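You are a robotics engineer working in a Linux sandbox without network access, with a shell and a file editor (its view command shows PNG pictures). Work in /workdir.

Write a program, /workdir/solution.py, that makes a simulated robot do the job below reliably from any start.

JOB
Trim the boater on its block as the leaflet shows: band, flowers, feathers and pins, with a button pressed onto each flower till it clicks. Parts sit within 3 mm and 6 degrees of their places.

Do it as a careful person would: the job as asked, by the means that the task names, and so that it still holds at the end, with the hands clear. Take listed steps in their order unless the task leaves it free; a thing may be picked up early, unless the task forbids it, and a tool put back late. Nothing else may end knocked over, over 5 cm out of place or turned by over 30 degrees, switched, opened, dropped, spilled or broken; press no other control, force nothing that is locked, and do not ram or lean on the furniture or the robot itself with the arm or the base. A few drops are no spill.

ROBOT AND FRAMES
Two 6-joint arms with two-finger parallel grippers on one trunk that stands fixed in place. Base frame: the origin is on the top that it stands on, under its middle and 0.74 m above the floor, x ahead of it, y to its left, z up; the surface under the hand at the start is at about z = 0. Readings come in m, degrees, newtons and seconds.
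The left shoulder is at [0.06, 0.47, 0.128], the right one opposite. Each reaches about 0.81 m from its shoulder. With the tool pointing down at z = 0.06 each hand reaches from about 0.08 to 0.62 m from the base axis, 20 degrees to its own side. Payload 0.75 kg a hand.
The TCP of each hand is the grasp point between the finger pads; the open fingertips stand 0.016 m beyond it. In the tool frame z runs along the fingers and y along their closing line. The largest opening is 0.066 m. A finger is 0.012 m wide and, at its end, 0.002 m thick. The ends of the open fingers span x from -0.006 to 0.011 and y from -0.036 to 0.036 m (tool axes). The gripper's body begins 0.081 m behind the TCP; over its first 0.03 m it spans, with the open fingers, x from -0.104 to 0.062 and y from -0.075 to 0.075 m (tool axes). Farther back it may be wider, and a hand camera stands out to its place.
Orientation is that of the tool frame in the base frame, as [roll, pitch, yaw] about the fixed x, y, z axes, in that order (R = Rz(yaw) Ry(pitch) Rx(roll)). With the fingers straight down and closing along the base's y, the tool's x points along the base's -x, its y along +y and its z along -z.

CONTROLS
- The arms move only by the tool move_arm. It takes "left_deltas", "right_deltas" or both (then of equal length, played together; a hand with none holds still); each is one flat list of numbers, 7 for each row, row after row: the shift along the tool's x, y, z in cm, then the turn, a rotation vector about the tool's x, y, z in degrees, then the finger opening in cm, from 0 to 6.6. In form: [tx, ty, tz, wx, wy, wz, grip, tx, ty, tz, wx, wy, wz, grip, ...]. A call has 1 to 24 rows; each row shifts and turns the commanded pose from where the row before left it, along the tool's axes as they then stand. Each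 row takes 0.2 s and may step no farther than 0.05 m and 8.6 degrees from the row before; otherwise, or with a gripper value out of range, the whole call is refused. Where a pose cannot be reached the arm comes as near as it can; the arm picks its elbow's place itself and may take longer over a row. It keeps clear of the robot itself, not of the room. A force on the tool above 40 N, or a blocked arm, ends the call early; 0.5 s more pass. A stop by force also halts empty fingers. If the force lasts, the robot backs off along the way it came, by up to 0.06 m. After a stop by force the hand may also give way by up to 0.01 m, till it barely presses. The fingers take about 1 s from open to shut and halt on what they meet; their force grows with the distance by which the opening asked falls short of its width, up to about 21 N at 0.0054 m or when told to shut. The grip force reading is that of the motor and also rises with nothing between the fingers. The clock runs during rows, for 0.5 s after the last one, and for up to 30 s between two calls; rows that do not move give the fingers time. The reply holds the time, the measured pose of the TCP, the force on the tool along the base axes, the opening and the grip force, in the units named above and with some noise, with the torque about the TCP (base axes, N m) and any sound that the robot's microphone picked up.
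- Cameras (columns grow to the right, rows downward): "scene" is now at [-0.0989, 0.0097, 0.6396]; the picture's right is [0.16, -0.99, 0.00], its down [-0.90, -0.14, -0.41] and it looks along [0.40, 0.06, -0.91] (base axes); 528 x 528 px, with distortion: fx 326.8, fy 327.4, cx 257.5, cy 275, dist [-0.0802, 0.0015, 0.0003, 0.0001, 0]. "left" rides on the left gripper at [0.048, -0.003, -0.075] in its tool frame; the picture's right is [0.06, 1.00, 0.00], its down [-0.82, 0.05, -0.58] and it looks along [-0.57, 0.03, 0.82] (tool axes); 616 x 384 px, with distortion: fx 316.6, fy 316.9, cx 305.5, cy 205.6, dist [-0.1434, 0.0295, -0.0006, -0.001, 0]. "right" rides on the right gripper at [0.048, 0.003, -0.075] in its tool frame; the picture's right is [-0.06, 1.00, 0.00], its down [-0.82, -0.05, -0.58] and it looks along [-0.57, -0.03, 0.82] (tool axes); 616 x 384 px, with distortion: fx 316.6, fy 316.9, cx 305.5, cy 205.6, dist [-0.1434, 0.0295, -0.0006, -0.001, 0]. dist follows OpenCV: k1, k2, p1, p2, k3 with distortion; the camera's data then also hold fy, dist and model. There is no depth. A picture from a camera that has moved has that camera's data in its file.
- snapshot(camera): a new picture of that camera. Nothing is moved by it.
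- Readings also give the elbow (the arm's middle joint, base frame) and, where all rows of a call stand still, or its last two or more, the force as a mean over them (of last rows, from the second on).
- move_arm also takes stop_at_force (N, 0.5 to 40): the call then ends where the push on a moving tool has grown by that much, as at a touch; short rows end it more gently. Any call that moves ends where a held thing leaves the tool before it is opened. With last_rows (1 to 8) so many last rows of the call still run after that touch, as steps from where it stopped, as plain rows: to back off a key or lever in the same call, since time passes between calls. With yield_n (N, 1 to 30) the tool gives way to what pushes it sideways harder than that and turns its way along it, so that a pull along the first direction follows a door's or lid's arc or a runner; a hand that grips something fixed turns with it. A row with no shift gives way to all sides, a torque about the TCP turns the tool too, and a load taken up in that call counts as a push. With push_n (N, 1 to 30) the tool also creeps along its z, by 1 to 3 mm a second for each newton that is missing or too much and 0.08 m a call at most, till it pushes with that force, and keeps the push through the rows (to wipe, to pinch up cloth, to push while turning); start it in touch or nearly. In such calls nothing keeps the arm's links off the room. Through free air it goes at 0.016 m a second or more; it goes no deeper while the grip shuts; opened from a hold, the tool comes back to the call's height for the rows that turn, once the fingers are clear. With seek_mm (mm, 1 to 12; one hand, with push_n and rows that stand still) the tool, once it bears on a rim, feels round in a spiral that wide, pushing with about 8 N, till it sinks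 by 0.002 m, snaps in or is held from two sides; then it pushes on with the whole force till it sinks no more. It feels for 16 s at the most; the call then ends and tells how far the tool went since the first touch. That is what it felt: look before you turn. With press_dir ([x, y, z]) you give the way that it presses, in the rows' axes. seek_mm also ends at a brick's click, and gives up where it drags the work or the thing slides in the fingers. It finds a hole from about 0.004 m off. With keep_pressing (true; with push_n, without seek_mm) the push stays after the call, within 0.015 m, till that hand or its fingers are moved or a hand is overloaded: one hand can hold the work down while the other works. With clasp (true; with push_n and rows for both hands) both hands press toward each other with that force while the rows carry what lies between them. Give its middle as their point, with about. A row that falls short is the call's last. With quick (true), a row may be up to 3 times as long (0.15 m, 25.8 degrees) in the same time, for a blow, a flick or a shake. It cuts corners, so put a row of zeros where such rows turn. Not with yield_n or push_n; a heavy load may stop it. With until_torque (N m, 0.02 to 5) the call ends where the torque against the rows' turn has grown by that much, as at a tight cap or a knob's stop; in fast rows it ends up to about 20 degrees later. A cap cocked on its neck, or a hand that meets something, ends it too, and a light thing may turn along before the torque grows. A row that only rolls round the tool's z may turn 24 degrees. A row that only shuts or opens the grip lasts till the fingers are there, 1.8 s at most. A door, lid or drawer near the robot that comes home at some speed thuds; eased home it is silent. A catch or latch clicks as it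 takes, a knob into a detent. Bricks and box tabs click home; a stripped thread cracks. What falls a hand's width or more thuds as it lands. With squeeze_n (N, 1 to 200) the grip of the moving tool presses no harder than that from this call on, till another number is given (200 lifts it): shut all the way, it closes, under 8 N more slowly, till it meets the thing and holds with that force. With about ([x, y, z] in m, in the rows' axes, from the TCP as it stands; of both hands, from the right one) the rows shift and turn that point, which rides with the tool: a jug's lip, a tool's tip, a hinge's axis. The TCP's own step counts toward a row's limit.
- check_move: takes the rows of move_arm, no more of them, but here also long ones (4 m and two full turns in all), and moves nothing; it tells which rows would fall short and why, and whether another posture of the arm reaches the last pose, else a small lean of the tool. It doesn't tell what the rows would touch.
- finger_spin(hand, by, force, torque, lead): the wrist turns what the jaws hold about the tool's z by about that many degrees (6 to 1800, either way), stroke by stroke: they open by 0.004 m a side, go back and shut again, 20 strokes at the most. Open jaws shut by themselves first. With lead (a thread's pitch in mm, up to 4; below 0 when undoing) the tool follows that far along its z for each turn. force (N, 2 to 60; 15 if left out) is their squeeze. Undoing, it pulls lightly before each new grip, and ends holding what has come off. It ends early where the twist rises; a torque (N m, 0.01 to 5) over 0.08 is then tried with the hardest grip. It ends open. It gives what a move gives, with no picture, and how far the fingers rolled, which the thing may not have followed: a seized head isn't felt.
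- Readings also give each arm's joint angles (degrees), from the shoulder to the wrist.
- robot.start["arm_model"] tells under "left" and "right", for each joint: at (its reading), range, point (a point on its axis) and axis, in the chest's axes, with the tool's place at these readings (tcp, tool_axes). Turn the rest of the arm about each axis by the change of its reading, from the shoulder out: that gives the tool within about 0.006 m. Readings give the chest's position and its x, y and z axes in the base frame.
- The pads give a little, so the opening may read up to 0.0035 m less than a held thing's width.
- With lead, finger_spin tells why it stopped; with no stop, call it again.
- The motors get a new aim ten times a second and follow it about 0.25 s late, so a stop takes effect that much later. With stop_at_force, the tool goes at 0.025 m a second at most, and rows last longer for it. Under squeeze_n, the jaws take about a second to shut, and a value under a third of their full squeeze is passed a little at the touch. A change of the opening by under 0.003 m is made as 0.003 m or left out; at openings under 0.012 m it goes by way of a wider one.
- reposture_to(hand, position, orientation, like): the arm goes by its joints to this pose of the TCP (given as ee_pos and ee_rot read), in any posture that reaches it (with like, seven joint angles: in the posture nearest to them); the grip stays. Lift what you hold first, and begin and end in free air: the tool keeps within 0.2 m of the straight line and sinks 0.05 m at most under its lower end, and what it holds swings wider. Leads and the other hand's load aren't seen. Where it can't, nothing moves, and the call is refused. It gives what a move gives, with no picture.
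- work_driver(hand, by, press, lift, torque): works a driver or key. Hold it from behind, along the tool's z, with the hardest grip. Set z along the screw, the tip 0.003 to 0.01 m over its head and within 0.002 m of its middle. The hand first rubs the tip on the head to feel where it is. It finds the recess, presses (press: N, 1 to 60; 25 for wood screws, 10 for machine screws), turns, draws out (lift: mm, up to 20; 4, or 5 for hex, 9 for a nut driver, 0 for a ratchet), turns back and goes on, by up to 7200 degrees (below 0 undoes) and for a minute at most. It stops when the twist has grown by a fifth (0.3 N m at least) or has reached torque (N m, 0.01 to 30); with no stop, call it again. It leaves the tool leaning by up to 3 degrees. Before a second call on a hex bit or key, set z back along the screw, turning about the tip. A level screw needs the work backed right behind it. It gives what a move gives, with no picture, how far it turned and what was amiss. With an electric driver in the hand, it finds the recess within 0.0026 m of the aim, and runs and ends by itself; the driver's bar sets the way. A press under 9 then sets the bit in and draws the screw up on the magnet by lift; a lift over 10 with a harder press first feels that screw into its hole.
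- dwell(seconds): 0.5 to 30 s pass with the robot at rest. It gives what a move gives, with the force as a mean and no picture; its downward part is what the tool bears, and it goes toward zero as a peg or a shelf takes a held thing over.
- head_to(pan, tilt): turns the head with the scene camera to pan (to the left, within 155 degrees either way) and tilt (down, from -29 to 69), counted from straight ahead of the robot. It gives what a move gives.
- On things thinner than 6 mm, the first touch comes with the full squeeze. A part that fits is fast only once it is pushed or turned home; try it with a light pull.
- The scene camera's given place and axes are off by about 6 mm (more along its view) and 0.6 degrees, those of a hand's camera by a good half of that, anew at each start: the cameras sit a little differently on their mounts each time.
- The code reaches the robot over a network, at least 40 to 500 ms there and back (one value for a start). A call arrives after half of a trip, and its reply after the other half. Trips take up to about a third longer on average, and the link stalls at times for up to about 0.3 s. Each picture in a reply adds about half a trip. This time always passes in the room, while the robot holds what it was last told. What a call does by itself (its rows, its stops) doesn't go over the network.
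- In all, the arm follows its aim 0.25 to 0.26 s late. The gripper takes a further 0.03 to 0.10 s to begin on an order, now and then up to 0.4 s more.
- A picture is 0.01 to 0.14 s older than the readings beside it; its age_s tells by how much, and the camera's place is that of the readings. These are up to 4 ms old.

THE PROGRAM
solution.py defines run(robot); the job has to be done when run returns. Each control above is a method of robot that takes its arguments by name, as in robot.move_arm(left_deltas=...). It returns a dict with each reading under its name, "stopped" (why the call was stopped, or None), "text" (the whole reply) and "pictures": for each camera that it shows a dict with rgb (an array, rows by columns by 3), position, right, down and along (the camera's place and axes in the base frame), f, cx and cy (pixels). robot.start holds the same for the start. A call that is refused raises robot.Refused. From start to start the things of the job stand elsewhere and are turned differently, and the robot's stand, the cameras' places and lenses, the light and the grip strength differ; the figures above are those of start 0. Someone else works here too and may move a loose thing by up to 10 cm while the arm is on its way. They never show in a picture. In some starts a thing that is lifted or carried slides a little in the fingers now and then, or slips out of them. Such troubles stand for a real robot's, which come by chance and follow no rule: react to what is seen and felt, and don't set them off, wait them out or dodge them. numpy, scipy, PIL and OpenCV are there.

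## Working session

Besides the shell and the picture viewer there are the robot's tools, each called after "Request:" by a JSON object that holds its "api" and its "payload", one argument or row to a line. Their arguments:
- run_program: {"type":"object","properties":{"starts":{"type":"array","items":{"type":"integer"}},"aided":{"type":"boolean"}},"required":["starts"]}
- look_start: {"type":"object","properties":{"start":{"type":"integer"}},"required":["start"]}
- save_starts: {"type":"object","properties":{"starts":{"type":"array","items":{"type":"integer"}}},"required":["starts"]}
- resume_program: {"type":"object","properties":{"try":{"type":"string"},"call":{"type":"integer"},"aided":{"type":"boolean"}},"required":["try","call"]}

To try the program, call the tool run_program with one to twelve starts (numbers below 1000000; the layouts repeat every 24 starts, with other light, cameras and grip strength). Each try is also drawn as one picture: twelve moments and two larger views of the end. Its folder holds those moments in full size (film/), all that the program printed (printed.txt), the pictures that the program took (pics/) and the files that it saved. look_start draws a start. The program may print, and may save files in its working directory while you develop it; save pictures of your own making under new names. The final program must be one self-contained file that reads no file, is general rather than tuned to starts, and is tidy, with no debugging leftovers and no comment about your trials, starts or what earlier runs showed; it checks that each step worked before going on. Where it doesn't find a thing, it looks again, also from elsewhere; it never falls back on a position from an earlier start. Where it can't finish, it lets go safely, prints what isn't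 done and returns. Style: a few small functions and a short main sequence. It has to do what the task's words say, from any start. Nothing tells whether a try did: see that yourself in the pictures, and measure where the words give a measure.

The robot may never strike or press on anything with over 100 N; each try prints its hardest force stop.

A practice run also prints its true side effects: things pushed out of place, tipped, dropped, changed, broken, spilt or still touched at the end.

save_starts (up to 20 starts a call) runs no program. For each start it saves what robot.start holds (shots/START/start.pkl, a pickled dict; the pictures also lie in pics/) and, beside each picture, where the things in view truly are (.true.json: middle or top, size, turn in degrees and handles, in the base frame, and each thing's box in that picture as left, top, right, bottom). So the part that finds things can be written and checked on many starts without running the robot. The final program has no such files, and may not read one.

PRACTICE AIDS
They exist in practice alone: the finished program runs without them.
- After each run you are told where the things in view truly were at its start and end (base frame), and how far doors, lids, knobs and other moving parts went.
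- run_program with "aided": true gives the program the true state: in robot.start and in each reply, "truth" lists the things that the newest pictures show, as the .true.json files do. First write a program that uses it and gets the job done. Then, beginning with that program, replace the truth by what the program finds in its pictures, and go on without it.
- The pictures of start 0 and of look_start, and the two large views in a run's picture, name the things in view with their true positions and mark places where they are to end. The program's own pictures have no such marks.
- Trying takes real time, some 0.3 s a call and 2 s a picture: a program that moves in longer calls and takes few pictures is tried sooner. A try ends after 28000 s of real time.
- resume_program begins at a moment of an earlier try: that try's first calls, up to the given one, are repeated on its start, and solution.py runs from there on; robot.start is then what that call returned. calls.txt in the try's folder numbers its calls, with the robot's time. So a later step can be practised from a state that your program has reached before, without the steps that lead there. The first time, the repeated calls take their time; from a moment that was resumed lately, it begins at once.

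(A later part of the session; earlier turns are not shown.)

```bash
cd /workdir && cat src/g_plan.py
```

```text
# ---------------------------------------------------------------- choosing poses

STANDOFF, DETOUR, HOPELESS = 70, 5, 60
Choice = namedtuple('Choice', 'cost arm grip tool')


def strain(arm, poses, width, bodies):
    """What each of these tool poses costs an arm, for lack of reach or of room."""
    q = arm.aim(poses.reshape(-1, 4, 4))
    margin = joint_margin(q)
    cost, able = np.full(len(q), np.inf), margin > 2
    if able.any():
        hand, forearm = arm.points(q[able], width)
        scale = 1 + np.maximum(-hand_points(width)[:, 2], 0) / 50
        hand_gaps, arm_gaps = np.minimum(gaps_to(bodies, hand), hand[..., 2] + 8), gaps_to(bodies, forearm) - 35
        gaps, blocked = np.hstack([hand_gaps / scale, arm_gaps / 4]), np.hstack([hand_gaps, arm_gaps]).min(1) < -3
        clutter = (clutter_gaps(arm.cell, hand) / scale).min(1)
        cost[able] = (np.maximum(25 - margin[able], 0) / 10) ** 2 + (np.maximum(5 - gaps.min(1), 0) / 1.8) ** 2
        cost[able] += np.maximum(6 - clutter, 0) + norm(q[able] - arm.q, axis=1) / 200 + HOPELESS * blocked
    return cost.reshape(poses.shape[:-2])


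def access(arm, part, grip, tools, rise, *skip):
    """What it costs to hold a part at each of these tool poses, to come there and to leave. A part
    comes out of a seat by a `rise`, and off the table along the fingers."""
    bodies = arm.cell.bodies(*arm.cell.arms, part, *skip)
    back = [tools @ shift(0, 0, -way) for way in (0, 12, 30, STANDOFF)]
    up = [shift(0, 0, way) @ tools for way in (rise / 2, rise + 30) if rise]
    cost = strain(arm, np.array(back + up), grip.opening, bodies).max(0) + grip.cost
    if not rise:
        cloud = apply(np.array(back[1:3]) @ inv(grip.tool), part.cloud)
        cost += 2 * np.maximum(1 - gaps_to(bodies, cloud).min((0, 2)), 0)
    return cost


def ways_to_hold(part, T, rise, arms, grips, jitter=0):
    """For each arm and grip, the best way to hold a part that has the pose T, or each of a column of poses."""
    choices = []
    for arm in arms:
        for grip in grips:
            tools = part.turns @ grip.tool
            costs = np.atleast_2d(access(arm, part, grip, T @ tools, rise)).max(0) + jitter * rng.random(len(tools))
            choices.append(Choice(costs.min(), arm, grip, tools[costs.argmin()]))
    return choices


def cheapest(choices, what):
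    best = min(choices, key=lambda choice: choice.cost, default=None)
    if best is None or best.cost > HOPELESS:
        raise Trouble(f'there is no way to {what}')
    return best


def ways_to_set(part):
    choices = ways_to_hold(part, part.goal(), part.kind.entry, part.cell.arms, part.grips)
    return [choice if choice.grip.sets else choice._replace(cost=np.inf) for choice in choices]


def crowding(one, other):
    """What it costs to have both hands on a part, with these grips."""
    tools = np.array([other.tool @ shift(0, 0, -way) for way in (0, STANDOFF / 2, STANDOFF)])
    gap = gaps_to(hand_bodies(one.tool, one.opening), apply(tools, hand_points(other.opening))).min()
    return (max(25 - gap, 0) / 4) ** 2


def onward(part, settings):
    """For each arm and grip, the cost of getting the part to its place from there: at once, or
    after it was taken anew. A part that can stand is set down for that, the others are handed over."""
    def anew(way, other):
        if part.kind.tip and not way.grip.lean:
            return crowding(way.grip, other.grip) if other.arm is not way.arm else np.inf
        return 0

    able = [other for other in settings if other.cost < HOPELESS]
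    return [min([way.cost] + [DETOUR + other.cost + anew(way, other) for other in able]) for way in settings]


def choose_grip(part, rest):
    rise = part.kind.entry if part.carrier else 0
    choices = ways_to_hold(part, part.pose(), rise, part.cell.arms, part.grips, 2 * part.troubles)
    return cheapest([c._replace(cost=c.cost + more) for c, more in zip(choices, rest)], f'take the {part.name}')


def choose_relay(arm, part):
    """A free place on the table where this arm can leave a part for a better grip."""
    cell, grip = part.cell, part.grip
    lean = from_step(np.r_[0, 0, 0, grip.lean * grip.tool[:3, 1]])
    height = max(-apply(lean, part.cloud)[:, 2].min(), 12 - apply(lean @ grip.tool, np.vstack(HOUSING))[:, 2].min())
    spots = np.vstack([shift(*point) @ turn('z', range(0, 360, 30)) @ lean
                       for point in block((70, 400), (-210, 360), (height, height), 30)])
    cloud = apply(spots, part.cloud)
    room = np.minimum(gaps_to(cell.bodies(*cell.arms, part), cloud), clutter_gaps(cell, cloud)).min(1)
    costs = norm(place(spots) - (130, 0, 0), axis=1) / 50 + (np.maximum((55 if grip.lean else 35) - room, 0) / 8) ** 2
    costs += 2 * part.troubles * rng.random(len(costs))
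    spots, costs = spots[np.argsort(costs)[:900]], np.sort(costs)[:900]
    costs += access(arm, part, grip, spots @ grip.tool, 0) - grip.cost
    best, choices = min(ways_to_set(part), key=lambda way: way.cost), []
    for k in np.argsort(costs)[:60]:
        take = 0 if grip.lean else ways_to_hold(part, spots[k], 0, [best.arm], [best.grip])[0].cost
        choices.append(Choice(costs[k] + min(take, HOPELESS / 2), arm, grip, spots[k]))
    return cheapest(choices, f'set the {part.name} down').tool


def choose_meeting(giver, part):
    """Where to hold out a part, and the other hand's grip on it."""
    taker, bodies, choices = giver.other(), part.cell.bodies(*part.cell.arms, part), []
    places = np.array([shift(x, y, z) @ turn('z', yaw) for x in (150, 200, 250) for y in (-60, 0, 60)
                       for z in (130, 170) for yaw in range(0, 360, 15)])
    held = inv(part.local())
    giving = strain(giver, np.array([places @ held @ shift(0, 0, -way) for way in (0, STANDOFF)]), 24, bodies).max(0)
    giving += 2 * part.troubles * rng.random(len(places))
    for way in ways_to_set(part):
        if way.arm is taker and way.cost < HOPELESS:
            tools = np.array([way.grip.tool @ shift(0, 0, -back) for back in (0, STANDOFF)])
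            costs = giving + strain(taker, places @ tools[:, None], way.grip.opening, bodies).max(0)
            cost = costs.min() + way.cost + crowding(part.grip, way.grip)
            choices.append(Choice(cost, taker, way.grip, places[costs.argmin()]))
    return cheapest(choices, f'hand the {part.name} over')


def vantages(point, distance, yaws, tilts):
    """Tool poses whose camera sees a point past the fingertips."""
    ahead = np.array([48, 0, -75]) + distance * np.array([-0.34, 0, 0.94])
    return np.array([hand_pose(point, yaw, tilt) @ shift(*-ahead) for yaw in yaws for tilt in tilts])


def view_from(arms, point, distance, yaw=None, tilt=15, opening=66, shunned=()):
    """Take a picture of a point with a hand camera, about from that side, with that lean and
    not from near the shunned places."""
    cell, choices = arms[0].cell, []
    yaws, tilts = np.arange(-180, 180, 20), np.arange(0, 46, 15)
    poses = vantages(point, distance, yaws, tilts)
    wish = (abs(wrap(yaws - (yaws if yaw is None else yaw)))[:, None] / 20 + abs(tilts - tilt) / 15).ravel()
    for arm in arms:
        bodies = cell.bodies(*cell.arms)
        costs = wish + 5 * strain(arm, shift(0, 0, -20) @ poses, 66, bodies)
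        for eye in shunned:
            costs += 25 * np.exp(-(norm(place(poses @ arm.mount()) - eye, axis=1) / (0.35 * distance)) ** 2)
        choices.append(Choice(costs.min(), arm, None, poses[costs.argmin()]))
    _, arm, _, T = cheapest(choices, 'look there')
    arm.other().park()
    arm.opening = opening
    arm.travel(T, 30)
    return arm.snapshot()
```

```bash
cd /workdir && head -c 29000 src/h_work.py
```

```text
# ---------------------------------------------------------------- looking

IN_HAND = np.array([1.5, 0.5, 1.5, 2, 4, 2])      # spread of a part's pose about the pads
SLIDE = np.array([5, 0.5, 5, 2, 10, 2])           # what it may slide on the way
SIGHT = PADS @ turn('y', -28)                     # its z is the camera's line of sight to the pads


def survey(cell, view):
    """Search a view for whatever is not located. The head's view renews what lies on the table."""
    search, hat, holder = Survey(cell, view), cell['hat'], cell['holder']
    loose = [t for t in cell.things.values() if isinstance(t, Part) and t.kind.search and not t.carrier]
    if view.camera is None:
        for thing in [part for part in loose if not part.known] + [holder]:
            thing.forget()
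        if not hat.located() or cell.see(view, hat) < 0.5:
            hat.forget()
    for thing, find in ((hat, search.hat), (holder, search.holder)):
        if not thing.located():
            find(thing)
    if hat.located():
        for easel in [t for t in cell.things.values() if t.shape is EASEL and cell.room is None]:
            search.easel(easel)
        for part in loose:
            if not part.located():
                part.kind.search(search, part)
        if view.camera is None:
            cell.room = search.room()


def all_views(cell):
    """Views of the table: from the head, then from the hands, round the hat and farther out."""
    for pan in (0, 35, -35, 0):
        yield cell.snapshot(pan)
    for radius, tilt in ((130, 30), (280, 0)) if cell['hat'].located() else ():
        for angle in (180, 240, 290, 340, 120, 70, 20):
            point = place(cell['hat'].pose() @ turn('z', angle) @ shift(radius))
            try:
                yield view_from(cell.arms, point, 260, angle + 180, tilt)
            except Trouble:
                continue


def find(thing):
    for view in all_views(thing.cell):
        survey(thing.cell, view)
        if isinstance(thing, Part) and thing.lost is not None:
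            trace(view, thing)
        if thing.located():
            return
    raise Trouble(f'the {thing.name} is not to be seen')


def calibrate(arm):
    """Learn an arm's errors from its camera's views of the hat and of its own fingertips, which are
    surest to be found when they are close together."""
    cell, hat, side = arm.cell, arm.cell['hat'], SIDE[arm.side]
    for yaw, tilt, distance, opening in ((-50, 15, 300, 26), (10, 10, 270, 50), (-100, 30, 250, 66)):
        view = view_from([arm], place(hat.pose()) + (0, 0, 35), distance, yaw * side, tilt, opening)
        covers, view.covers = view.covers, []
        fit(cell.belief, view, finger_shape(arm.width), arm.pose, 0.6)
        view.covers = covers
        cell.see(view, hat, 0.6)


def see_hat(view, part):
    """Find the hat by its brim and bare pegs, then by the other parts on it, the plainest first."""
    cell, hat = part.cell, part.cell['hat']
    hat.shape = hat_shape(peg for colour, peg in PEGS.items() if cell[f'{colour} flower'].carrier is not hat)
    marks = [t for t in cell.things.values() if t.carrier is hat and t is not part and t.kind.period]
    marks.sort(key=lambda t: (t is cell['band'], norm(view.project([place(t.pose())]) - view.size * (0.5, 0.3))))
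    return max(cell.see(view, thing, 0.55) for thing in [hat] + marks)


def take_bearings(arm, part):
    """A picture, in which the hat and the other parts on it are found; say how well they showed."""
    view = arm.snapshot()
    return view, see_hat(view, part)


def glance(arm, part, least=0.45):
    """Refine the belief with a picture of a part; say if it showed."""
    return arm.cell.see(take_bearings(arm, part)[0], part, least) >= least


def check_hold(arm, part):
    """See how a part sits in the fingers, as it may have slid; say if the hat showed too."""
    if not holds(arm, part.grip):
        raise Trouble(f'the {part.name} has slipped')
    if part.grip.lean or part.kind.tip and not part.grip.sets:
        return False
    belief, (view, bearings) = part.belief, take_bearings(arm, part)
    view.pose = lambda: arm.pose() @ SIGHT @ from_step(belief['illusion']) @ inv(SIGHT) @ arm.mount()

    def refit(sigma, keep, least):
        belief.fade('illusion', (0, 0, part.kind.illusion, 5 * part.slim, 5 * part.slim, 0))
        before = belief.mean.copy(), belief.cov.copy()
        belief.fade(part.name, part.spread(sigma), keep)
        share = arm.cell.see(view, part, least)
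        if share < least:
            belief.mean, belief.cov = before
        return share

    share = refit(IN_HAND, 0.7, 0.7)
    clearly = max(0.6, share + 0.15)
    if share < 0.7 and not (part.grip.sets and refit(SLIDE, 0, clearly) >= clearly):
        refit(IN_HAND, 0.7, 0.45)
    return bearings > 0.4


def check_colour(view, flower):
    """Sunlight bleaches the pale flowers, so from the head one may have been taken for another."""
    search, top = Survey(flower.cell, view), apply(flower.pose(), FLOWER_FACE)
    shares = {flower.cell[f'{colour} flower']: search.share(search.like(colour, 0), top) for colour in PEGS}
    other = max(shares, key=shares.get)
    if shares[other] > 2 * shares[flower] + 0.1 and not other.carrier:
        other.put(flower.pose(), standing(3, 3))
        other.known = True
        raise Gone(flower)


def first_look(arm, part):
    """Make sure of a part, and of what stands close by it, before reaching for it. In the holder it
    may be hidden by its neighbour, which then shows that nothing has moved."""
    cell, view = arm.cell, arm.snapshot()
    see_hat(view, part)
    if part.carrier is cell['holder']:
        cell.see(view, part.carrier, 0.55)
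        row = [t for t in cell.things.values() if t.carrier is part.carrier and t.kind is part.kind]
        share = max(cell.see(view, t) for t in row[::-1])
    elif not part.stands():
        share = cell.see(view, part)
    else:
        yaws = {360: (-12, -6, 0, 6, 12), 60: (0, 20, 40), 0: (0,)}[part.kind.period]
        share = cell.match(view, part, part.pose() @ turn('z', yaws), standing(5, 20 / len(yaws)))
    if share < 0.5:
        raise Gone(part)
    if part.kind is KINDS['flower'] and part.stands():
        check_colour(view, part)
    for other in cell.things.values():
        if isinstance(other, Part) and other is not part and other.located() and not other.carrier:
            if norm(place(other.pose() - part.pose())) < 90:
                cell.see(view, other, 0.6)


def at_rest(view, part, least):
    """Find a part near where it was let go; say if it showed. Flowers and feathers may have spun, and
    a feather may lean to its curved side."""
    T, seat, shares = part.spot if part.carrier is part.seat else part.local(), part.carrier, []
    spins = turn('z', sorted(range(-180, 180, 20), key=abs))
    guesses = (np.vstack(T @ spins[:, None] @ turn('x', (0, -4.3))) if part.kind is KINDS['feather'] else
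               T @ turn('z', range(-24, 30, 12)) if part.kind is KINDS['flower'] else [T])
    for guess in guesses:
        part.rest(guess, seat)
        shares.append(part.cell.see(view, part, 2) - len(shares) / 500)
    part.rest(guesses[np.argmax(shares)], seat)
    return part.cell.see(view, part, least) >= least


def views_of(part, arms):
    """Close views of a part, from one side after another. A feather's twist shows best from high
    above its outer face."""
    cell, middle = part.cell, apply(part.pose(), part.cloud).mean(0) if not part.carrier else place(part.pose())
    inward = np.degrees(np.arctan2(*(place(cell['hat'].pose()) - middle)[1::-1]))
    (yaw, tilt, distance), eyes = (-40, 30, 270) if part is cell['band'] else (inward / 4, 30, 190), []
    if part.kind is KINDS['feather'] and part.carrier is part.seat:
        middle, yaw, tilt = part.mark(part.goal()), heading(part.goal()) + 90, 15
    nudged(cell)
    for aside in (0, 50, -50):
        view = view_from(arms, middle, distance, yaw + aside, tilt, shunned=eyes)
        eyes.append(place(view.pose()))
        see_hat(view, part)
        yield view


def examine(part):
    """Find out from three sides how a part lies that has gone astray."""
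    views, arms, T = [part.cell.snapshot()] if part.shape is BAND else [], list(part.cell.arms), part.pose()
    for view in views_of(part, arms):
        view.pose, arms[:] = view.pose().copy, [view.camera]
        views.append(view)
    part.forget()
    share, found = identify(views, part, T)
    part.put(found, part.spread(np.array([2, 2, 2, 3, 3, 3])))
    if share < 0.55:
        part.put(T, SLIDE)
        raise Gone(part)
    if part.stands():
        part.put(shift(*found[:2, 3]) @ turn('z', heading(found)), standing(2, 3))
    part.seen = True


def inspect(part):
    """Make sure of a part on the hat or in the holder."""
    cell = part.cell
    for view in views_of(part, cell.arms):
        if part.carrier is cell['holder']:
            cell.match(view, part.carrier, part.carrier.pose() @ turn('z', (0, -4, 4)), standing(5, 3))
        part.seen = at_rest(view, part, 0.6)
        if part.seen:
            return
    raise Gone(part)


class Gone(Trouble):
    """A part is not where it was believed to be."""

    def __init__(self, part):
        super().__init__(f'the {part.name} is not where it was')
        holder = part.cell['holder']
        part.cell.doubts.append(part.mark(part.pose()))
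        if part.carrier is part.seat or part.troubles > 1:
            part.stray()
        (holder if part.carrier is holder and part.troubles < 3 else part).forget()


# ---------------------------------------------------------------- handling

def holds(arm, grip):
    return 0.45 * grip.width < arm.width + 1 < grip.width + 5


def back_off(arm, way=STANDOFF):
    arm.line(arm.pose() @ shift(0, 0, -10), 4, rest=0, push=0)
    arm.line(arm.pose() @ shift(0, 0, 10 - way), 15)


def close_on(arm, part, grip, tool, pose=None):
    """From the standoff, bring the fingers round a part, or round another pose of it, and shut them."""
    def target(back=0):
        return (pose or part.pose)() @ tool @ shift(0, 0, -back)

    arm.line(target(24), 12)
    if not glance(arm, part, 0.35) and not pose:
        back_off(arm)
        raise Gone(part)
    there = arm.descend(target(), within=0.8, along=target()[:3, 2]) < 4
    if there:
        arm.grip(0, squeeze_n=grip.squeeze)
    if not (there and holds(arm, grip)):
        arm.grip(grip.opening)
        back_off(arm)
        raise Trouble(f'the fingers missed the {part.name}')
    held = inv(arm.pose()) @ target() @ inv(grip.tool)
    held[1, 3] -= (held @ grip.tool @ PADS)[1, 3]
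    part.grip, part.fumbled = grip, False
    part.put(held, part.spread(IN_HAND), arm, PADS)


def pick(part):
    rest, seen = onward(part, ways_to_set(part)), None
    for _ in range(3):
        _, arm, grip, tool = choose_grip(part, rest)
        standoff = part.pose() @ tool @ shift(0, 0, -STANDOFF)
        if arm is seen and norm(to_step(inv(arm.pose()) @ standoff)) < 25:
            break
        arm.other().park()
        arm.opening = grip.opening
        arm.travel(standoff)
        first_look(arm, part)
        seen = arm
    arm.opening, seated = grip.opening, part.carrier
    close_on(arm, part, grip, tool)
    if seated:
        arm.line(shift(0, 0, part.kind.entry + 5) @ arm.pose(), 4, push=0)
        arm.line(shift(0, 0, 30) @ arm.pose())
    else:
        back_off(arm)
    check_hold(arm, part)


def lower(arm, part, goal, entry, drop):
    """Bring a held part to `drop` above goal(); it slips into something for the last `entry` millimetres.
    If it lands on the rim, it is lifted and tried a little aside."""
    def tool(height, aside=(0, 0)):
        T = shift(0, 0, height) @ goal() @ inv(part.local())
        sight = turn('z', heading(T @ SIGHT @ turn('y', -90)))
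        return shift(*sight[:2, :2] @ aside) @ T

    def reach(height, within, stride=6, patience=20):
        tip = apply(part.local(), [(0, 0, part.kind.tip)])[0]
        left = arm.descend(tool(height, aside), tip, within, 2 if height > drop else 1.2, stride, patience=patience)
        if height < entry:
            nudged(part.cell)
        look(height)
        return left < 4

    def look(height):
        if not check_hold(arm, part) and height > entry > 0:
            find(part.cell['hat'])
            raise Trouble('the hat was not where it was believed')

    arm.other().park()
    arm.travel(tool(entry + 35))
    nudged(part.cell)
    look(entry + 35)
    stages = [height for height in (22, 8) if drop + 3 < height < entry - 10] + [drop]
    for *aside, patience in part.kind.tries:
        reach(entry + 11, 2, 12)
        arrived = reach(entry + 4, 0.5) and all(reach(height, 1.2, 6, patience) for height in stages)
        off = place(part.pose() - goal())
        if not entry or arrived and off[2] < drop + 3.5 and (norm(off[:2]) < 4 or part.kind.tip):
            return
        arm.line(shift(0, 0, max(tool(entry + 18)[2, 3] - arm.pose()[2, 3], 5)) @ arm.pose(), 4, push=0)
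        check_hold(arm, part)
    part.fumbled = not part.kind.tip
    raise Trouble(f'the {part.name} does not go home')


def nudged(cell):
    """Allow for what a touch may move the hat and its band."""
    cell.belief.loosen('hat', (0.7, 0.7, 0.1, 0.1, 0.1, 1))
    cell.belief.loosen('band', (0.7, 0.7, 0, 0, 0, 1))


def let_go(arm, part, T, seat):
    """Ease the fingers off a part that should now come to the pose T on its seat, and check it."""
    if part.grip.squeeze > 4:
        arm.grip(0, squeeze_n=2)
    arm.grip(min(part.grip.opening, arm.width + 12))
    part.rest(T, seat)
    part.settings, part.seen = part.settings + (seat is part.seat), False
    nudged(part.cell)
    back_off(arm, 60)
    if part.kind is not KINDS['feather']:
        part.seen = at_rest(take_bearings(arm, part)[0], part, 0.5)


def straighten(part):
    """Line up a part that is twisted or leans in its place. A pinch where it should be does that,
    but a flower is taken as it lies and turned on its peg."""
    flower = part.kind is KINDS['flower']
    start = part.pose if flower else part.goal
    ways = ways_to_hold(part, np.array([[start()], [part.goal()]]), 1, part.cell.arms, part.kind.rights)
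    _, arm, grip, tool = cheapest(ways, f'straighten the {part.name}')
    arm.other().park()
    arm.opening = grip.opening
    arm.travel(start() @ tool @ shift(0, 0, -STANDOFF))
    glance(arm, part)
    close_on(arm, part, grip, tool, start)
    if flower:
        for _ in range(2):
            check_hold(arm, part)
            arm.line(part.goal() @ tool @ inv(part.local() @ grip.tool), 2, push=0)
    elif grip.sets:
        arm.line(shift(0, 0, 2) @ arm.pose(), 2, push=0)
        check_hold(arm, part)
        arm.descend(part.goal() @ inv(part.local()), place(part.local()), 0.5, 1.5)
    let_go(arm, part, part.spot, part.seat)


def hand_over(giver, part):
    giver.other().park()
    _, taker, grip, meeting = choose_meeting(giver, part)
    giver.travel(meeting @ inv(part.local()))
    check_hold(giver, part)
    taker.opening = grip.opening + 25
    taker.travel(part.pose() @ grip.tool @ shift(0, 0, -STANDOFF))
    if not glance(taker, part):
        part.belief.loosen(part.name, np.maximum(SLIDE, 4))
        if not glance(taker, part):
            raise Trouble(f'the {taker.side} hand does not see the {part.name}')
    taker.opening = grip.opening
    close_on(taker, part, grip, grip.tool)
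    giver.grip(giver.width + 20)
    back_off(giver)


def set_down(arm, part):
    spot = choose_relay(arm, part)
    lower(arm, part, lambda: spot, 0, 1.5)
    let_go(arm, part, spot, None)
    part.seen &= not part.grip.lean


def deliver(part):
    """Put a held part in its place, or pass it on toward a better grip."""
    arm, settings = part.holder(), ways_to_set(part)
    way, least = next((way, least) for way, least in zip(settings, onward(part, settings))
                      if way.arm is arm and way.grip is part.grip)
    if way.cost <= min(least + 2, HOPELESS) and not part.fumbled:
        spot = part.spot @ way.tool @ inv(part.grip.tool)
        lower(arm, part, lambda: part.seat.pose() @ spot, part.kind.entry, part.kind.drop)
        let_go(arm, part, spot, part.seat)
    elif part.kind.tip and not part.grip.lean:
        hand_over(arm, part)
    else:
        set_down(arm, part)


def press(button):
    """Give a button short pushes with the shut fingertips, each harder than the last, till it clicks."""
    cell, choices = button.cell, []
    tips = shift(3, 0, 16)
    tilts = np.repeat((0, 12, 24), 12)
    tools = np.array([hand_pose((0, 0, BUTTON_TOP), 30 * k, tilt) @ inv(tips) for k, tilt in enumerate(tilts)])
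    for arm in cell.arms:
        poses = np.array([shift(0, 0, height) @ button.goal() @ tools for height in (0, 40)])
        costs = strain(arm, poses, 0, cell.bodies(*cell.arms, button)).max(0) + tilts / 8
        choices.append(Choice(costs.min(), arm, None, tools[costs.argmin()]))
    _, arm, _, tool = cheapest(choices, f'press the {button.name}')
    arm.other().park()
    arm.opening = 0
    arm.travel(shift(0, 0, 30) @ button.goal() @ tool)
    arm.grip(0, squeeze_n=200)
    glance(arm, button)
    arm.descend(shift(0, 0, 3) @ button.goal() @ tool, place(tips))
    start, clicks = arm.aim(button.goal() @ tool), cell.clicks
    for force in (24, 30, 37):
        arm.follow([start] * 5, push=(10, force, force, force, 0), rest=0)
        if cell.clicks > clicks:
            break
    arm.line(shift(0, 0, 40) @ arm.pose(), 5, push=0)
    nudged(cell)
    if cell.clicks == clicks:
        raise Trouble(f'the {button.name} did not click')


# ---------------------------------------------------------------- the job

def recover(part):
    """After a trouble: note if a part was lost, trust it no more unseen, and get the hands clear."""
    arm = part.holder()
    if arm:
        arm.grip(0, squeeze_n=part.grip.squeeze)
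    if arm and not holds(arm, part.grip):
        part.stray()
        if norm(place(part.pose() - part.goal())) < 70:
            part.rest(part.spot, part.seat)
        else:
            part.forget()
    elif part.located() and not part.carrier:
        if part.troubles > 1:
            part.cell.doubts += [place(part.pose())] * (part.lost is None)
            part.stray()
        part.forget()
    part.seen = False
    for arm in part.cell.arms:
        if arm.pose()[2, 3] < 150:
            arm.line(shift(0, 0, min(170 - arm.pose()[2, 3], 90)) @ arm.pose(), 6, push=0)


def next_step(part, clicked):
    """What brings a part nearer to being attached, or None if it is."""
    if not part.cell['hat'].located():
        return lambda part: find(part.cell['hat'])
    if part.holder():
        return deliver
    if clicked:
        return None
    if not part.located():
        return find
    if not part.seen and (part.carrier or part.lost is not None):
        return inspect if part.carrier else examine
    if not part.sits():
        return straighten if part.kind.rights and part.sits(10, 45) else pick
    return press if part.base else None


def attach(part):
    """Bring a part to its place from wherever it is; say whether that worked."""
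    clicks, failed, part.seen = part.cell.clicks, False, False
    for attempt in range(40):
        try:
            if failed:
                recover(part)
            if part.base and (failed or not attempt) and not part.holder() and not attach(part.base):
                break
            step, failed = next_step(part, part.base and part.cell.clicks > clicks), False
            if step is None:
                return True
            step(part)
        except (Trouble, part.cell.robot.Refused) as trouble:
            print(f'{trouble}; trying again')
            part.troubles, failed = part.troubles + 1, True
            if part.troubles > 7:
                break
    return False


def trim(todo, last):
    """Attach the parts in their order, and go over the last ones again till none needs a hand.
    What stays in `todo` is not done."""
    for _ in range(5):
        settings = [part.settings for part in last]
        while todo and attach(todo[0]):
            todo.pop(0)
        if todo or settings == [part.settings for part in last]:
            return
        todo += last


def withdraw(arm):
    """Leave what a hand still holds on the table, and get the hand clear."""
    with suppress(Trouble, arm.cell.robot.Refused):
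        if arm.load():
            set_down(arm, arm.load())
    with suppress(Trouble, arm.cell.robot.Refused):
        arm.opening = arm.opening if arm.load() else 66
        arm.park()


def run(robot):
    cell = Cell(robot)
    first, last = leaflet(cell)
    todo = first + last
    try:
        find(cell['hat'])
        for arm in cell.arms[::-1]:
            calibrate(arm)
        survey(cell, cell.snapshot())
        trim(todo, last)
    except (Trouble, robot.Refused) as trouble:
        print(trouble)
    for arm in cell.arms:
        withdraw(arm)
    undone = [part.name for part in todo] or ['a button has popped off'] * (cell.clicks < len(PEGS))
    print('Not done: ' + ', '.join(dict.fromkeys(undone)) if undone else 'The boater is trimmed.')
```

```bash
cd /workdir && cat src/f_parts.py src/f_strays.py
```

```text
# ---------------------------------------------------------------- parts and how to hold them

# A grip is the tool's pose in the part's frame, where the part is `width` thick. Only a grip that
# `sets` is sure enough for putting the part in its place. From one that is too slanted, the part
# is let go on the table with a `lean`, to be taken anew.
Grip = namedtuple('Grip', 'tool cost opening width squeeze sets lean', defaults=[200, True, 0])
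# A patch is a part's most telling spot of colour; without a colour, it has that of the part's name.
Patch = namedtuple('Patch', 'colour middle radius')
# A part looks the same after each `period` of yaw (0 if it is round). Its `tip` meets its place when
# it is still `entry` above it. It is let go `drop` above it, as a part that is pressed on its seat
# jolts the hat, and may end `leeway` degrees off. In the hand, its distance from the camera may be
# mistaken by `illusion`. Each of its `tries` is an offset along and across the camera's sight, and
# how far the hand may be held back. `search` finds it on the table; `rights` are pinches that line it
# up. If it falls, it may come to `tilt` so far, show its `back` and need one of its `rescues` as a grip.
Kind = namedtuple('Kind', 'shape solids grips patch period tip entry drop leeway illusion tries search rights '
                          'tilt back rescues', defaults=[0, [(0, 0, 20)] * 2, None, (), 180, None, []])
BUTTON_TRIES = [(0, 0, 2.6), (-1.1, 0, 2.6), (1.1, 0, 2.6), (0, 1.1, 2.6), (0, -1.1, 2.6), (0, 0, 20)]
SHAFT_TRIES = [(0, 0, 20), (0, 0, 20), (2.2, 0, 20), (-2.2, 0, 20)]


def pinch(point, yaw, tilt=0, roll=0, short=0):
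    return hand_pose(point, yaw, tilt, roll) @ shift(0, 0, -short) @ inv(PADS)


def low_pinches(steepest, *jaws):
    """Grips on a flat thing, with the fingertips just off the ground. Those that lean most reach
    under the brim, but their camera sees too little of where the thing is to set it."""
    leans = (0, 0, 0), (15, 0, 0), (30, 0, 0), (42, 0, 0), (42, 0, 3), (15, 180, 0), (30, 180, 0)
    return [Grip(pinch((-short, 0, 1.5 + 7.8 * np.cos(np.radians(tilt - 40))), 0, tilt, roll),
                 (tilt / 30) ** 2 + roll / 180 + short / 2, *jaws, sets=roll or tilt <= steepest)
            for tilt, roll, short in leans]


def slanted_pinches(height, *jaws):
    """Grips on a flat thing from its edge and from its back."""
    return [Grip(pinch((0, 0, height), 0, tilt, short=3.5), min(tilt / 35, 5.5) ** 2, *jaws, sets=False,
                 lean=tilt - (52 if tilt < 110 else 72)) for tilt in range(60, 221, 20)]


def side_pinches(height, yaws, *jaws):
    """Grips on a slender thing that lies flat."""
    return [Grip(pinch((0, 0, height), yaw, tilt, short=2.5), tilt / 15, *jaws, sets=tilt < 70, lean=90 * (tilt > 70))
            for yaw in yaws for tilt in (48, 58, 75, 90, 110)]


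def wall_pinches(angle):
    """Grips on the band's wall, at that angle from its bow."""
    x, y = np.cos(np.radians(angle)), np.sin(np.radians(angle))
    normal = np.degrees(np.arctan2(y / 72.8, x / 83))
    return [Grip(pinch((83 * x, 72.8 * y, 14), normal + way), 2, 26, 3, sets=False) for way in (90, -90)]


TUBE_GRIPS = [Grip(pinch((-95, 0, 14), 0, tilt, roll), abs(tilt) / 12 + roll / 90, 64, 48, sets=not roll)
              for tilt in (-15, 0, 15, 30) for roll in (0, 180)]
WALL_GRIPS = [grip for angle in (50, 90, 130, 230, 270, 310) for grip in wall_pinches(angle)]
FLOWER_GRIPS = low_pinches(30, 54, 44.7, 3)
PEARL_GRIPS = [Grip(pinch((0, 0, 33), 0, tilt), tilt / 30, 28, 14.5) for tilt in (0, 12, 25)]
VANE_GRIPS = [Grip(shift(0, 2.7, 68) @ turn('x', -4) @ pinch((0, 0, 0), yaw, tilt), 0, 24, 6.3, 10, False)
              for yaw in (0, 180) for tilt in (15, 30, 45, 55)]
FERRULE_GRIPS = [Grip(pinch((0, 0, 12), yaw, tilt), 0, 22, 10, 4)
                 for yaw in (-120, -90, -60, 45, 90, 105, 120) for tilt in (50, 60)]
KINDS = {
    'band': Kind(BAND, solids(np.vstack([drum(85, 75, 0, BAND_TOP), oval(40, 35, 0)]), BOW, LUGS), TUBE_GRIPS + WALL_GRIPS,
                 Patch('navy', (0, 0, 13), 85), period=360, tip=0, entry=CROWN_TOP - BRIM_TOP, drop=2.5, leeway=0.8,
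                 search=Survey.band, rights=TUBE_GRIPS[::2], tilt=45),
    'flower': Kind(FLOWER, solids(lathe((23, 0), (23, 5), (15, FLOWER_TOP))), FLOWER_GRIPS,
                   Patch(None, (0, 0, 5), 20), period=60, tip=0, entry=PEG_TOP - BRIM_TOP, drop=9, leeway=4, illusion=2,
                   search=Survey.flower, rights=FLOWER_GRIPS[:3], back=FLOWER_BACK, rescues=slanted_pinches(4, 54, 44.7, 3)),
    'button': Kind(BUTTON, solids(*BUTTON[0].pieces), low_pinches(15, 28, 18), Patch('gilt', (0, 0, 7), 8), period=0,
                   tip=0, entry=PEG_TOP - BRIM_TOP - FLOWER_TOP, drop=2, leeway=20, illusion=12, tries=BUTTON_TRIES,
                   search=Survey.button, back=BUTTON_BACK, rescues=slanted_pinches(6, 28, 17)),
    'pin': Kind(PIN, solids(PEARL, lathe((4, 0), (3, 28)), SHAFT), PEARL_GRIPS, Patch('gilt', (0, 0, 13), 12), period=0,
                tip=-SHAFT_LENGTH, entry=SHAFT_LENGTH, drop=8, leeway=6, illusion=12, tries=SHAFT_TRIES,
                tilt=150, rescues=side_pinches(33, [0], 28, 14.5)),
    'feather': Kind(None, solids(FERRULE, np.vstack(VANE), SHAFT), VANE_GRIPS + FERRULE_GRIPS,
                    Patch(None, (0, 2.7, 62), 35), period=360, tip=-SHAFT_LENGTH, entry=SHAFT_LENGTH, drop=8, leeway=4.3,
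                    illusion=5, tries=SHAFT_TRIES, rights=VANE_GRIPS, tilt=150,
                    rescues=side_pinches(12, range(0, 360, 30), 22, 10, 4))}


class Part(Thing):
    """A thing that belongs at the pose `spot` on its `seat`; a button also has a flower as its `base`."""

    def __init__(self, cell, name, seat, spot, base=None):
        self.kind = KINDS[name.split()[-1]]
        super().__init__(cell, name, self.kind.shape or PLUMES[name.split()[0]], self.kind.solids)
        self.seat, self.spot, self.grip, self.seen, self.troubles, self.settings = seat, spot, None, False, 0, 0
        self.base, self.known, self.fumbled, self.slim = base, False, False, self.kind.tip != 0 or self.kind.period == 0
        self.colour = self.kind.patch.colour or name.split()[0]
        self.grips, self.turns, self.lost = self.kind.grips, turn('z', np.arange(0, 360, self.kind.period or 30)), None

    def stray(self):
        """Note that it may from now on lie anyhow, and so may any button that could be taken for it."""
        T = self.pose()
        for part in self.cell.things.values():
            if part is self or self.base and part.shape is self.shape:
                part.lost, part.seen, part.grips = T, False, self.kind.grips + self.kind.rescues
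                part.turns = turn('z', np.arange(0, 360, self.kind.period or 15))

    def mark(self, T):
        """Where its patch is if it has the pose T."""
        return apply(T, [self.kind.patch.middle])[0]

    def stands(self):
        """Whether it stands upright on the table."""
        return not self.carrier and abs(self.pose()[2, 3]) < 3 and self.pose()[2, 2] > 0.998

    def goal(self):
        return self.seat.pose() @ self.spot

    def holder(self):
        return self.carrier if isinstance(self.carrier, Arm) else None

    def look(self, eye):
        """A feather's rib shows from one side only. Felt and feathers are squashed by the fingers."""
        shape = self.kind.back if eye[2] < 0 and self.kind.back else self.shape
        shape = [layer for layer in shape if layer is not RIB or eye[1] < -0.25 * abs(eye[0])]
        if self.holder() and self.grip.squeeze < 200:
            return squashed(shape, self.local()[1, :3], np.clip(self.carrier.width / self.grip.width, 0.6, 1))
        return shape

    def spread(self, sigma):
        """A picture tells nothing of how a button is turned."""
        return sigma * np.where(np.arange(6) < 3, 1, 0.05 if self.kind is KINDS['button'] else 1)

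    def rest(self, T, seat):
        """Believe it let go at T on a seat, or on the table. A peg leaves a flower little play."""
        play = 0.4 if seat and self.kind is KINDS['flower'] else 0.6 if seat and self.kind.tip else 1
        self.put(T, self.spread(np.array([play, play, 1, 2.5, 2.5, 10 if self.kind is KINDS['feather'] else 3])), seat)

    def sits(self, way=2.8, angle=None):
        """Whether its foot and its middle are in place, with a margin for what the cameras cannot tell.
        The more often it was set and the more it carries, the less another try is worth."""
        if self.carrier is not self.seat:
            return False
        off = inv(self.goal()) @ self.pose()
        points = np.outer((0, 0.5), (0, 0, np.ptp(self.cloud[:, 2]) + 2 * self.kind.tip))
        yaw = wrap(heading(off), self.kind.period) if self.kind.period else 0
        turned = np.hypot(yaw, np.degrees(np.arccos(min(off[2, 2], 1))))
        grace = self.settings - 1 + sum(thing.carrier is self for thing in self.cell.things.values()) / 2
        return (norm(apply(off, points) - points, axis=1).max() < way + 0.1 * grace
                and turned < (angle or self.kind.leeway + 0.4 * grace))


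def leaflet(cell):
    """The things of the job, and its parts in the order of the leaflet's steps: those round the crown,
    then those that the band carries. What later steps may disturb comes up again, to be checked."""
    hat = Thing(cell, 'hat', hat_shape(PEGS.values()), HAT_SOLIDS)
    holder = Thing(cell, 'holder', HOLDER, solids(HOLDER_BLOCK))
    for number in range(3):
        Thing(cell, f'easel {number}', EASEL, EASEL_SOLIDS)
    band = Part(cell, 'band', hat, shift(0, 0, BRIM_TOP) @ turn('z', -90))
    flowers = [Part(cell, f'{colour} flower', hat, shift(*peg, BRIM_TOP) @ turn('z', 30)) for colour, peg in PEGS.items()]
    buttons = [Part(cell, f'{flower.name}\'s button', hat, flower.spot @ shift(0, 0, FLOWER_TOP + 1), flower)
               for flower in flowers]
    pins = [Part(cell, name, band, shift(*tube)) for name, tube in zip(('first pin', 'second pin'), PLAIN_TUBES)]
    feathers = [Part(cell, name, band, shift(*tube) @ turn('z', 90))
                for name, tube in zip(('green feather', 'purple feather'), BOW_TUBES[::-1])]
    for part in pins + feathers:
        part.put(shift(HOLES[part.name], 0, HOLDER_TOP), (1, 1, 0.3, 2, 2, 2), holder)
    return [band, *flowers, *buttons, *flowers], [band, *pins, *feathers]
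# ---------------------------------------------------------------- parts that lie anyhow

def find_patch(views, part, near, heights, least):
    """The point at which the views agree best on a part's patch of colour, the nearer to `near` the better."""
    surveys, radius, point = [Survey(part.cell, view) for view in views], part.kind.patch.radius, None
    images = [survey.patch(part) for survey in surveys]
    inside, around = stencils(ring(0, radius), ring(radius + 6, radius + 14), radius + 14)[0]
    doubts = sum(norm(GROUND - doubt[:2], axis=-1) < radius + 10 for doubt in part.cell.doubts)
    weight = IN_REACH * 0.4 ** doubts / (1 + (norm(GROUND - near[:2], axis=-1) / 150) ** 2)
    bodies, filler = part.cell.bodies(*part.cell.arms, part), np.ones((1 + radius // 5 * 2,) * 2)
    for height in heights:
        plan = np.mean([cv2.morphologyEx(survey.plan(image, height), cv2.MORPH_CLOSE, filler)
                        for survey, image in zip(surveys, images)], 0)
        score = weight * cv2.filter2D(plan ** 2, -1, inside / inside.sum() - around / around.sum())
        best = np.r_[GROUND.reshape(-1, 2)[score.argmax()], height]
        if score.max() > least and (len(views) == 1 or gaps_to(bodies, best + [(0, 0, 0), (0, 0, 5)]).min() > -3):
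            least, point = score.max(), best
    return point


def edges_at(view, part, T):
    relative = inv(view.pose()) @ T
    return outline(view, part.look(place(inv(relative))), relative)


def promise(views, part, T, reach):
    """How well a part's outlines meet the edges in the views if it is moved a little from T, and where to."""
    total, count = 0, 1
    for view in views:
        edges = edges_at(view, part, T)
        if len(edges.points) > 7:
            pixels, score = best_shift(view, edges, np.eye(2) * reach ** 2)
            T = shift(*view.pose()[:3, :2] @ (pixels / view.focus * edges.points[:, 2].mean())) @ T
            total, count = total + score * len(edges.points), count + len(edges.points)
    return total / np.sqrt(count), T


def support(views, part, T, tilting):
    """Fit a part to the views from the pose T; return how well they bear that out, the share found and the pose."""
    part.put(T, (3, 3, 3, tilting, tilting, 10))
    shares = []
    for view in views * 2:
        part.belief.loosen(part.name, (1, 1, 1, 0, 0, 0))
        shares.append(part.cell.see(view, part, 0.4))
    shares = np.array(shares[len(views):])
    bodies = part.cell.bodies(*part.cell.arms, part)
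    outlines = [np.reshape(edges_at(view, part, part.pose()).points, (-1, 3)) for view in views]
    counts = np.array([np.sum(~hides(bodies, *seen)) for seen in zip(views, outlines)]) * (shares > 0)
    share = shares @ counts / (counts.sum() + 1)
    return (share - 0.4) * np.sqrt(counts.sum()) * (1 if tilting > 1 else 1.12), share, part.pose()


def recognise(views, part, point):
    """The best support for a part whose patch is about at that point. All attitudes are tried, at random
    and then more finely. It must rest on something; in doubt, it stands upright."""
    def merit(trial):
        cloud = apply(trial[-1], part.cloud)
        gap = min(gaps_to(bodies, cloud).min(), cloud[:, 2].min())
        astray = norm(part.mark(trial[-1]) - point) / (radius + 10)
        return trial[0] / (1 + astray ** 2 + (gap / (20 if gap > 0 else 10)) ** 2)

    def likeliest(poses, count, reach=0):
        trials = [promise(views, part, T, reach + 2 + radius / 8) for T in poses]
        return [T for _, T in sorted(trials, key=merit, reverse=True)[:count]]

    there, bodies = shift(*point), part.cell.bodies(*part.cell.arms, part)
    middle, radius = shift(*part.kind.patch.middle), part.kind.patch.radius
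    tilts = np.degrees(np.arccos(rng.uniform(np.cos(np.radians(part.kind.tilt)), 1, 400)))
    anyhow = turn('z', rng.uniform(0, 360, 400)) @ turn('y', tilts) @ turn('z', rng.uniform(0, 360, 400))
    poses = likeliest(there @ anyhow @ inv(middle), 10)
    finer = [T @ middle @ from_step(np.r_[0, 0, 0, rng.normal(0, 8, 3)]) @ inv(middle) for T in poses * 12]
    level = there @ turn('z', np.arange(0, part.kind.period or 1, 6)) @ inv(middle)
    guesses = [(T, 12) for T in poses[:5] + likeliest(finer, 5)] + [(T, 0.1) for T in likeliest(level, 2, 5)]
    best = max((support(views, part, *guess) for guess in guesses), key=merit)
    return merit(best), *best[1:]


def sift_band(views, band, near, count=2000):
    """Likely poses of the band, each with its score: random poses that lean on something near where it
    was are sifted, ever more finely, for how much of the wall falls on navy and of the bow on red."""
    def colours(view, image, points):
        pixels = view.project(apply(poses, points)).astype(np.float32)
        return cv2.remap(image, pixels, None, cv2.INTER_LINEAR, borderValue=(0.25, 0.25)).mean(1)

    images = []
    for search in [Survey(band.cell, view) for view in views]:
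        free = search.free(*HAT_SOLIDS, *EASEL_SOLIDS)[..., None]
        images.append(np.where(free, np.dstack([search.ribbon(), search.like('red')]), 0.25))
    for _ in range(4):
        lean, tilt = rng.uniform(0, 360, count), rng.uniform(0, band.kind.tilt, count)
        poses = turn('z', lean) @ turn('y', tilt) @ turn('z', rng.normal(heading(near), 25, count) - lean)
        poses[:, :3, 3] = np.c_[rng.normal(near[:2, 3], 40, (count, 2)), rng.uniform(0, 80, count)]
        for spread in 10 * 0.8 ** np.arange(9):
            score = 0
            for view, image in zip(views, images):
                image = cv2.GaussianBlur(image, None, 0.5 + spread / 2 * view.focus[0] / norm(place(view.pose() - near)))
                score = score + colours(view, image, WALL)[:, 0] + 0.3 * colours(view, image, KNOT)[:, 1]
            score *= (poses[:, 2, 2] > 0.7) & (abs(apply(poses, WALL)[..., 2].min(1) - 18) < 21)
            best, steps = poses[np.argsort(-score)[:count // 10]], rng.normal(0, spread, (6, count))
            poses = np.repeat(best, 10, 0) @ turn('x', steps[3] / 2) @ turn('y', steps[4] / 2) @ turn('z', steps[5])
            poses[:, :3, 3] += steps[:3].T / 1.5
        yield score.max() / len(views), best[0]


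def trace(view, part):
    """Put a part that has gone astray roughly where one view shows it, if that is near where it was lost."""
    found = part.pose() if part.located() else None
    part.forget()
    if part.shape is BAND:
        score, T = max(sift_band([view], part, part.lost), key=itemgetter(0))
        found = T if score > 0.33 and found is None else found
    else:
        point = find_patch([view], part, part.mark(part.lost), [BRIM_TOP], 0.1)
        if point is not None:
            ray = np.vstack([view.on_plane(view.project([point]), height) for height in range(110, 0, -5)])
            met = np.minimum(gaps_to(part.cell.bodies(*part.cell.arms), ray), ray[:, 2]) < 6
            found = shift(*ray[met.argmax()] - part.mark(part.lost)) @ part.lost
    if found is not None:
        part.put(found, (5, 5, 5, 5, 5, 5))


def identify(views, part, T):
    """How a part lies near T, by several views: the share of its outlines that shows, and its pose."""
    if part.shape is BAND:
        return max((support(views, part, guess, 6) for _, guess in sift_band(views, part, T)), key=itemgetter(0))[1:]
    point, best = find_patch(views, part, part.mark(T), range(5, 130, 5), 0.04), (0, 0, T)
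    for spread in (0, 5, 5):
        if point is not None and best[1] < 0.8:
            best = max(best, recognise(views, part, rng.normal(point, spread)), key=itemgetter(0))
    return best[1:]
```

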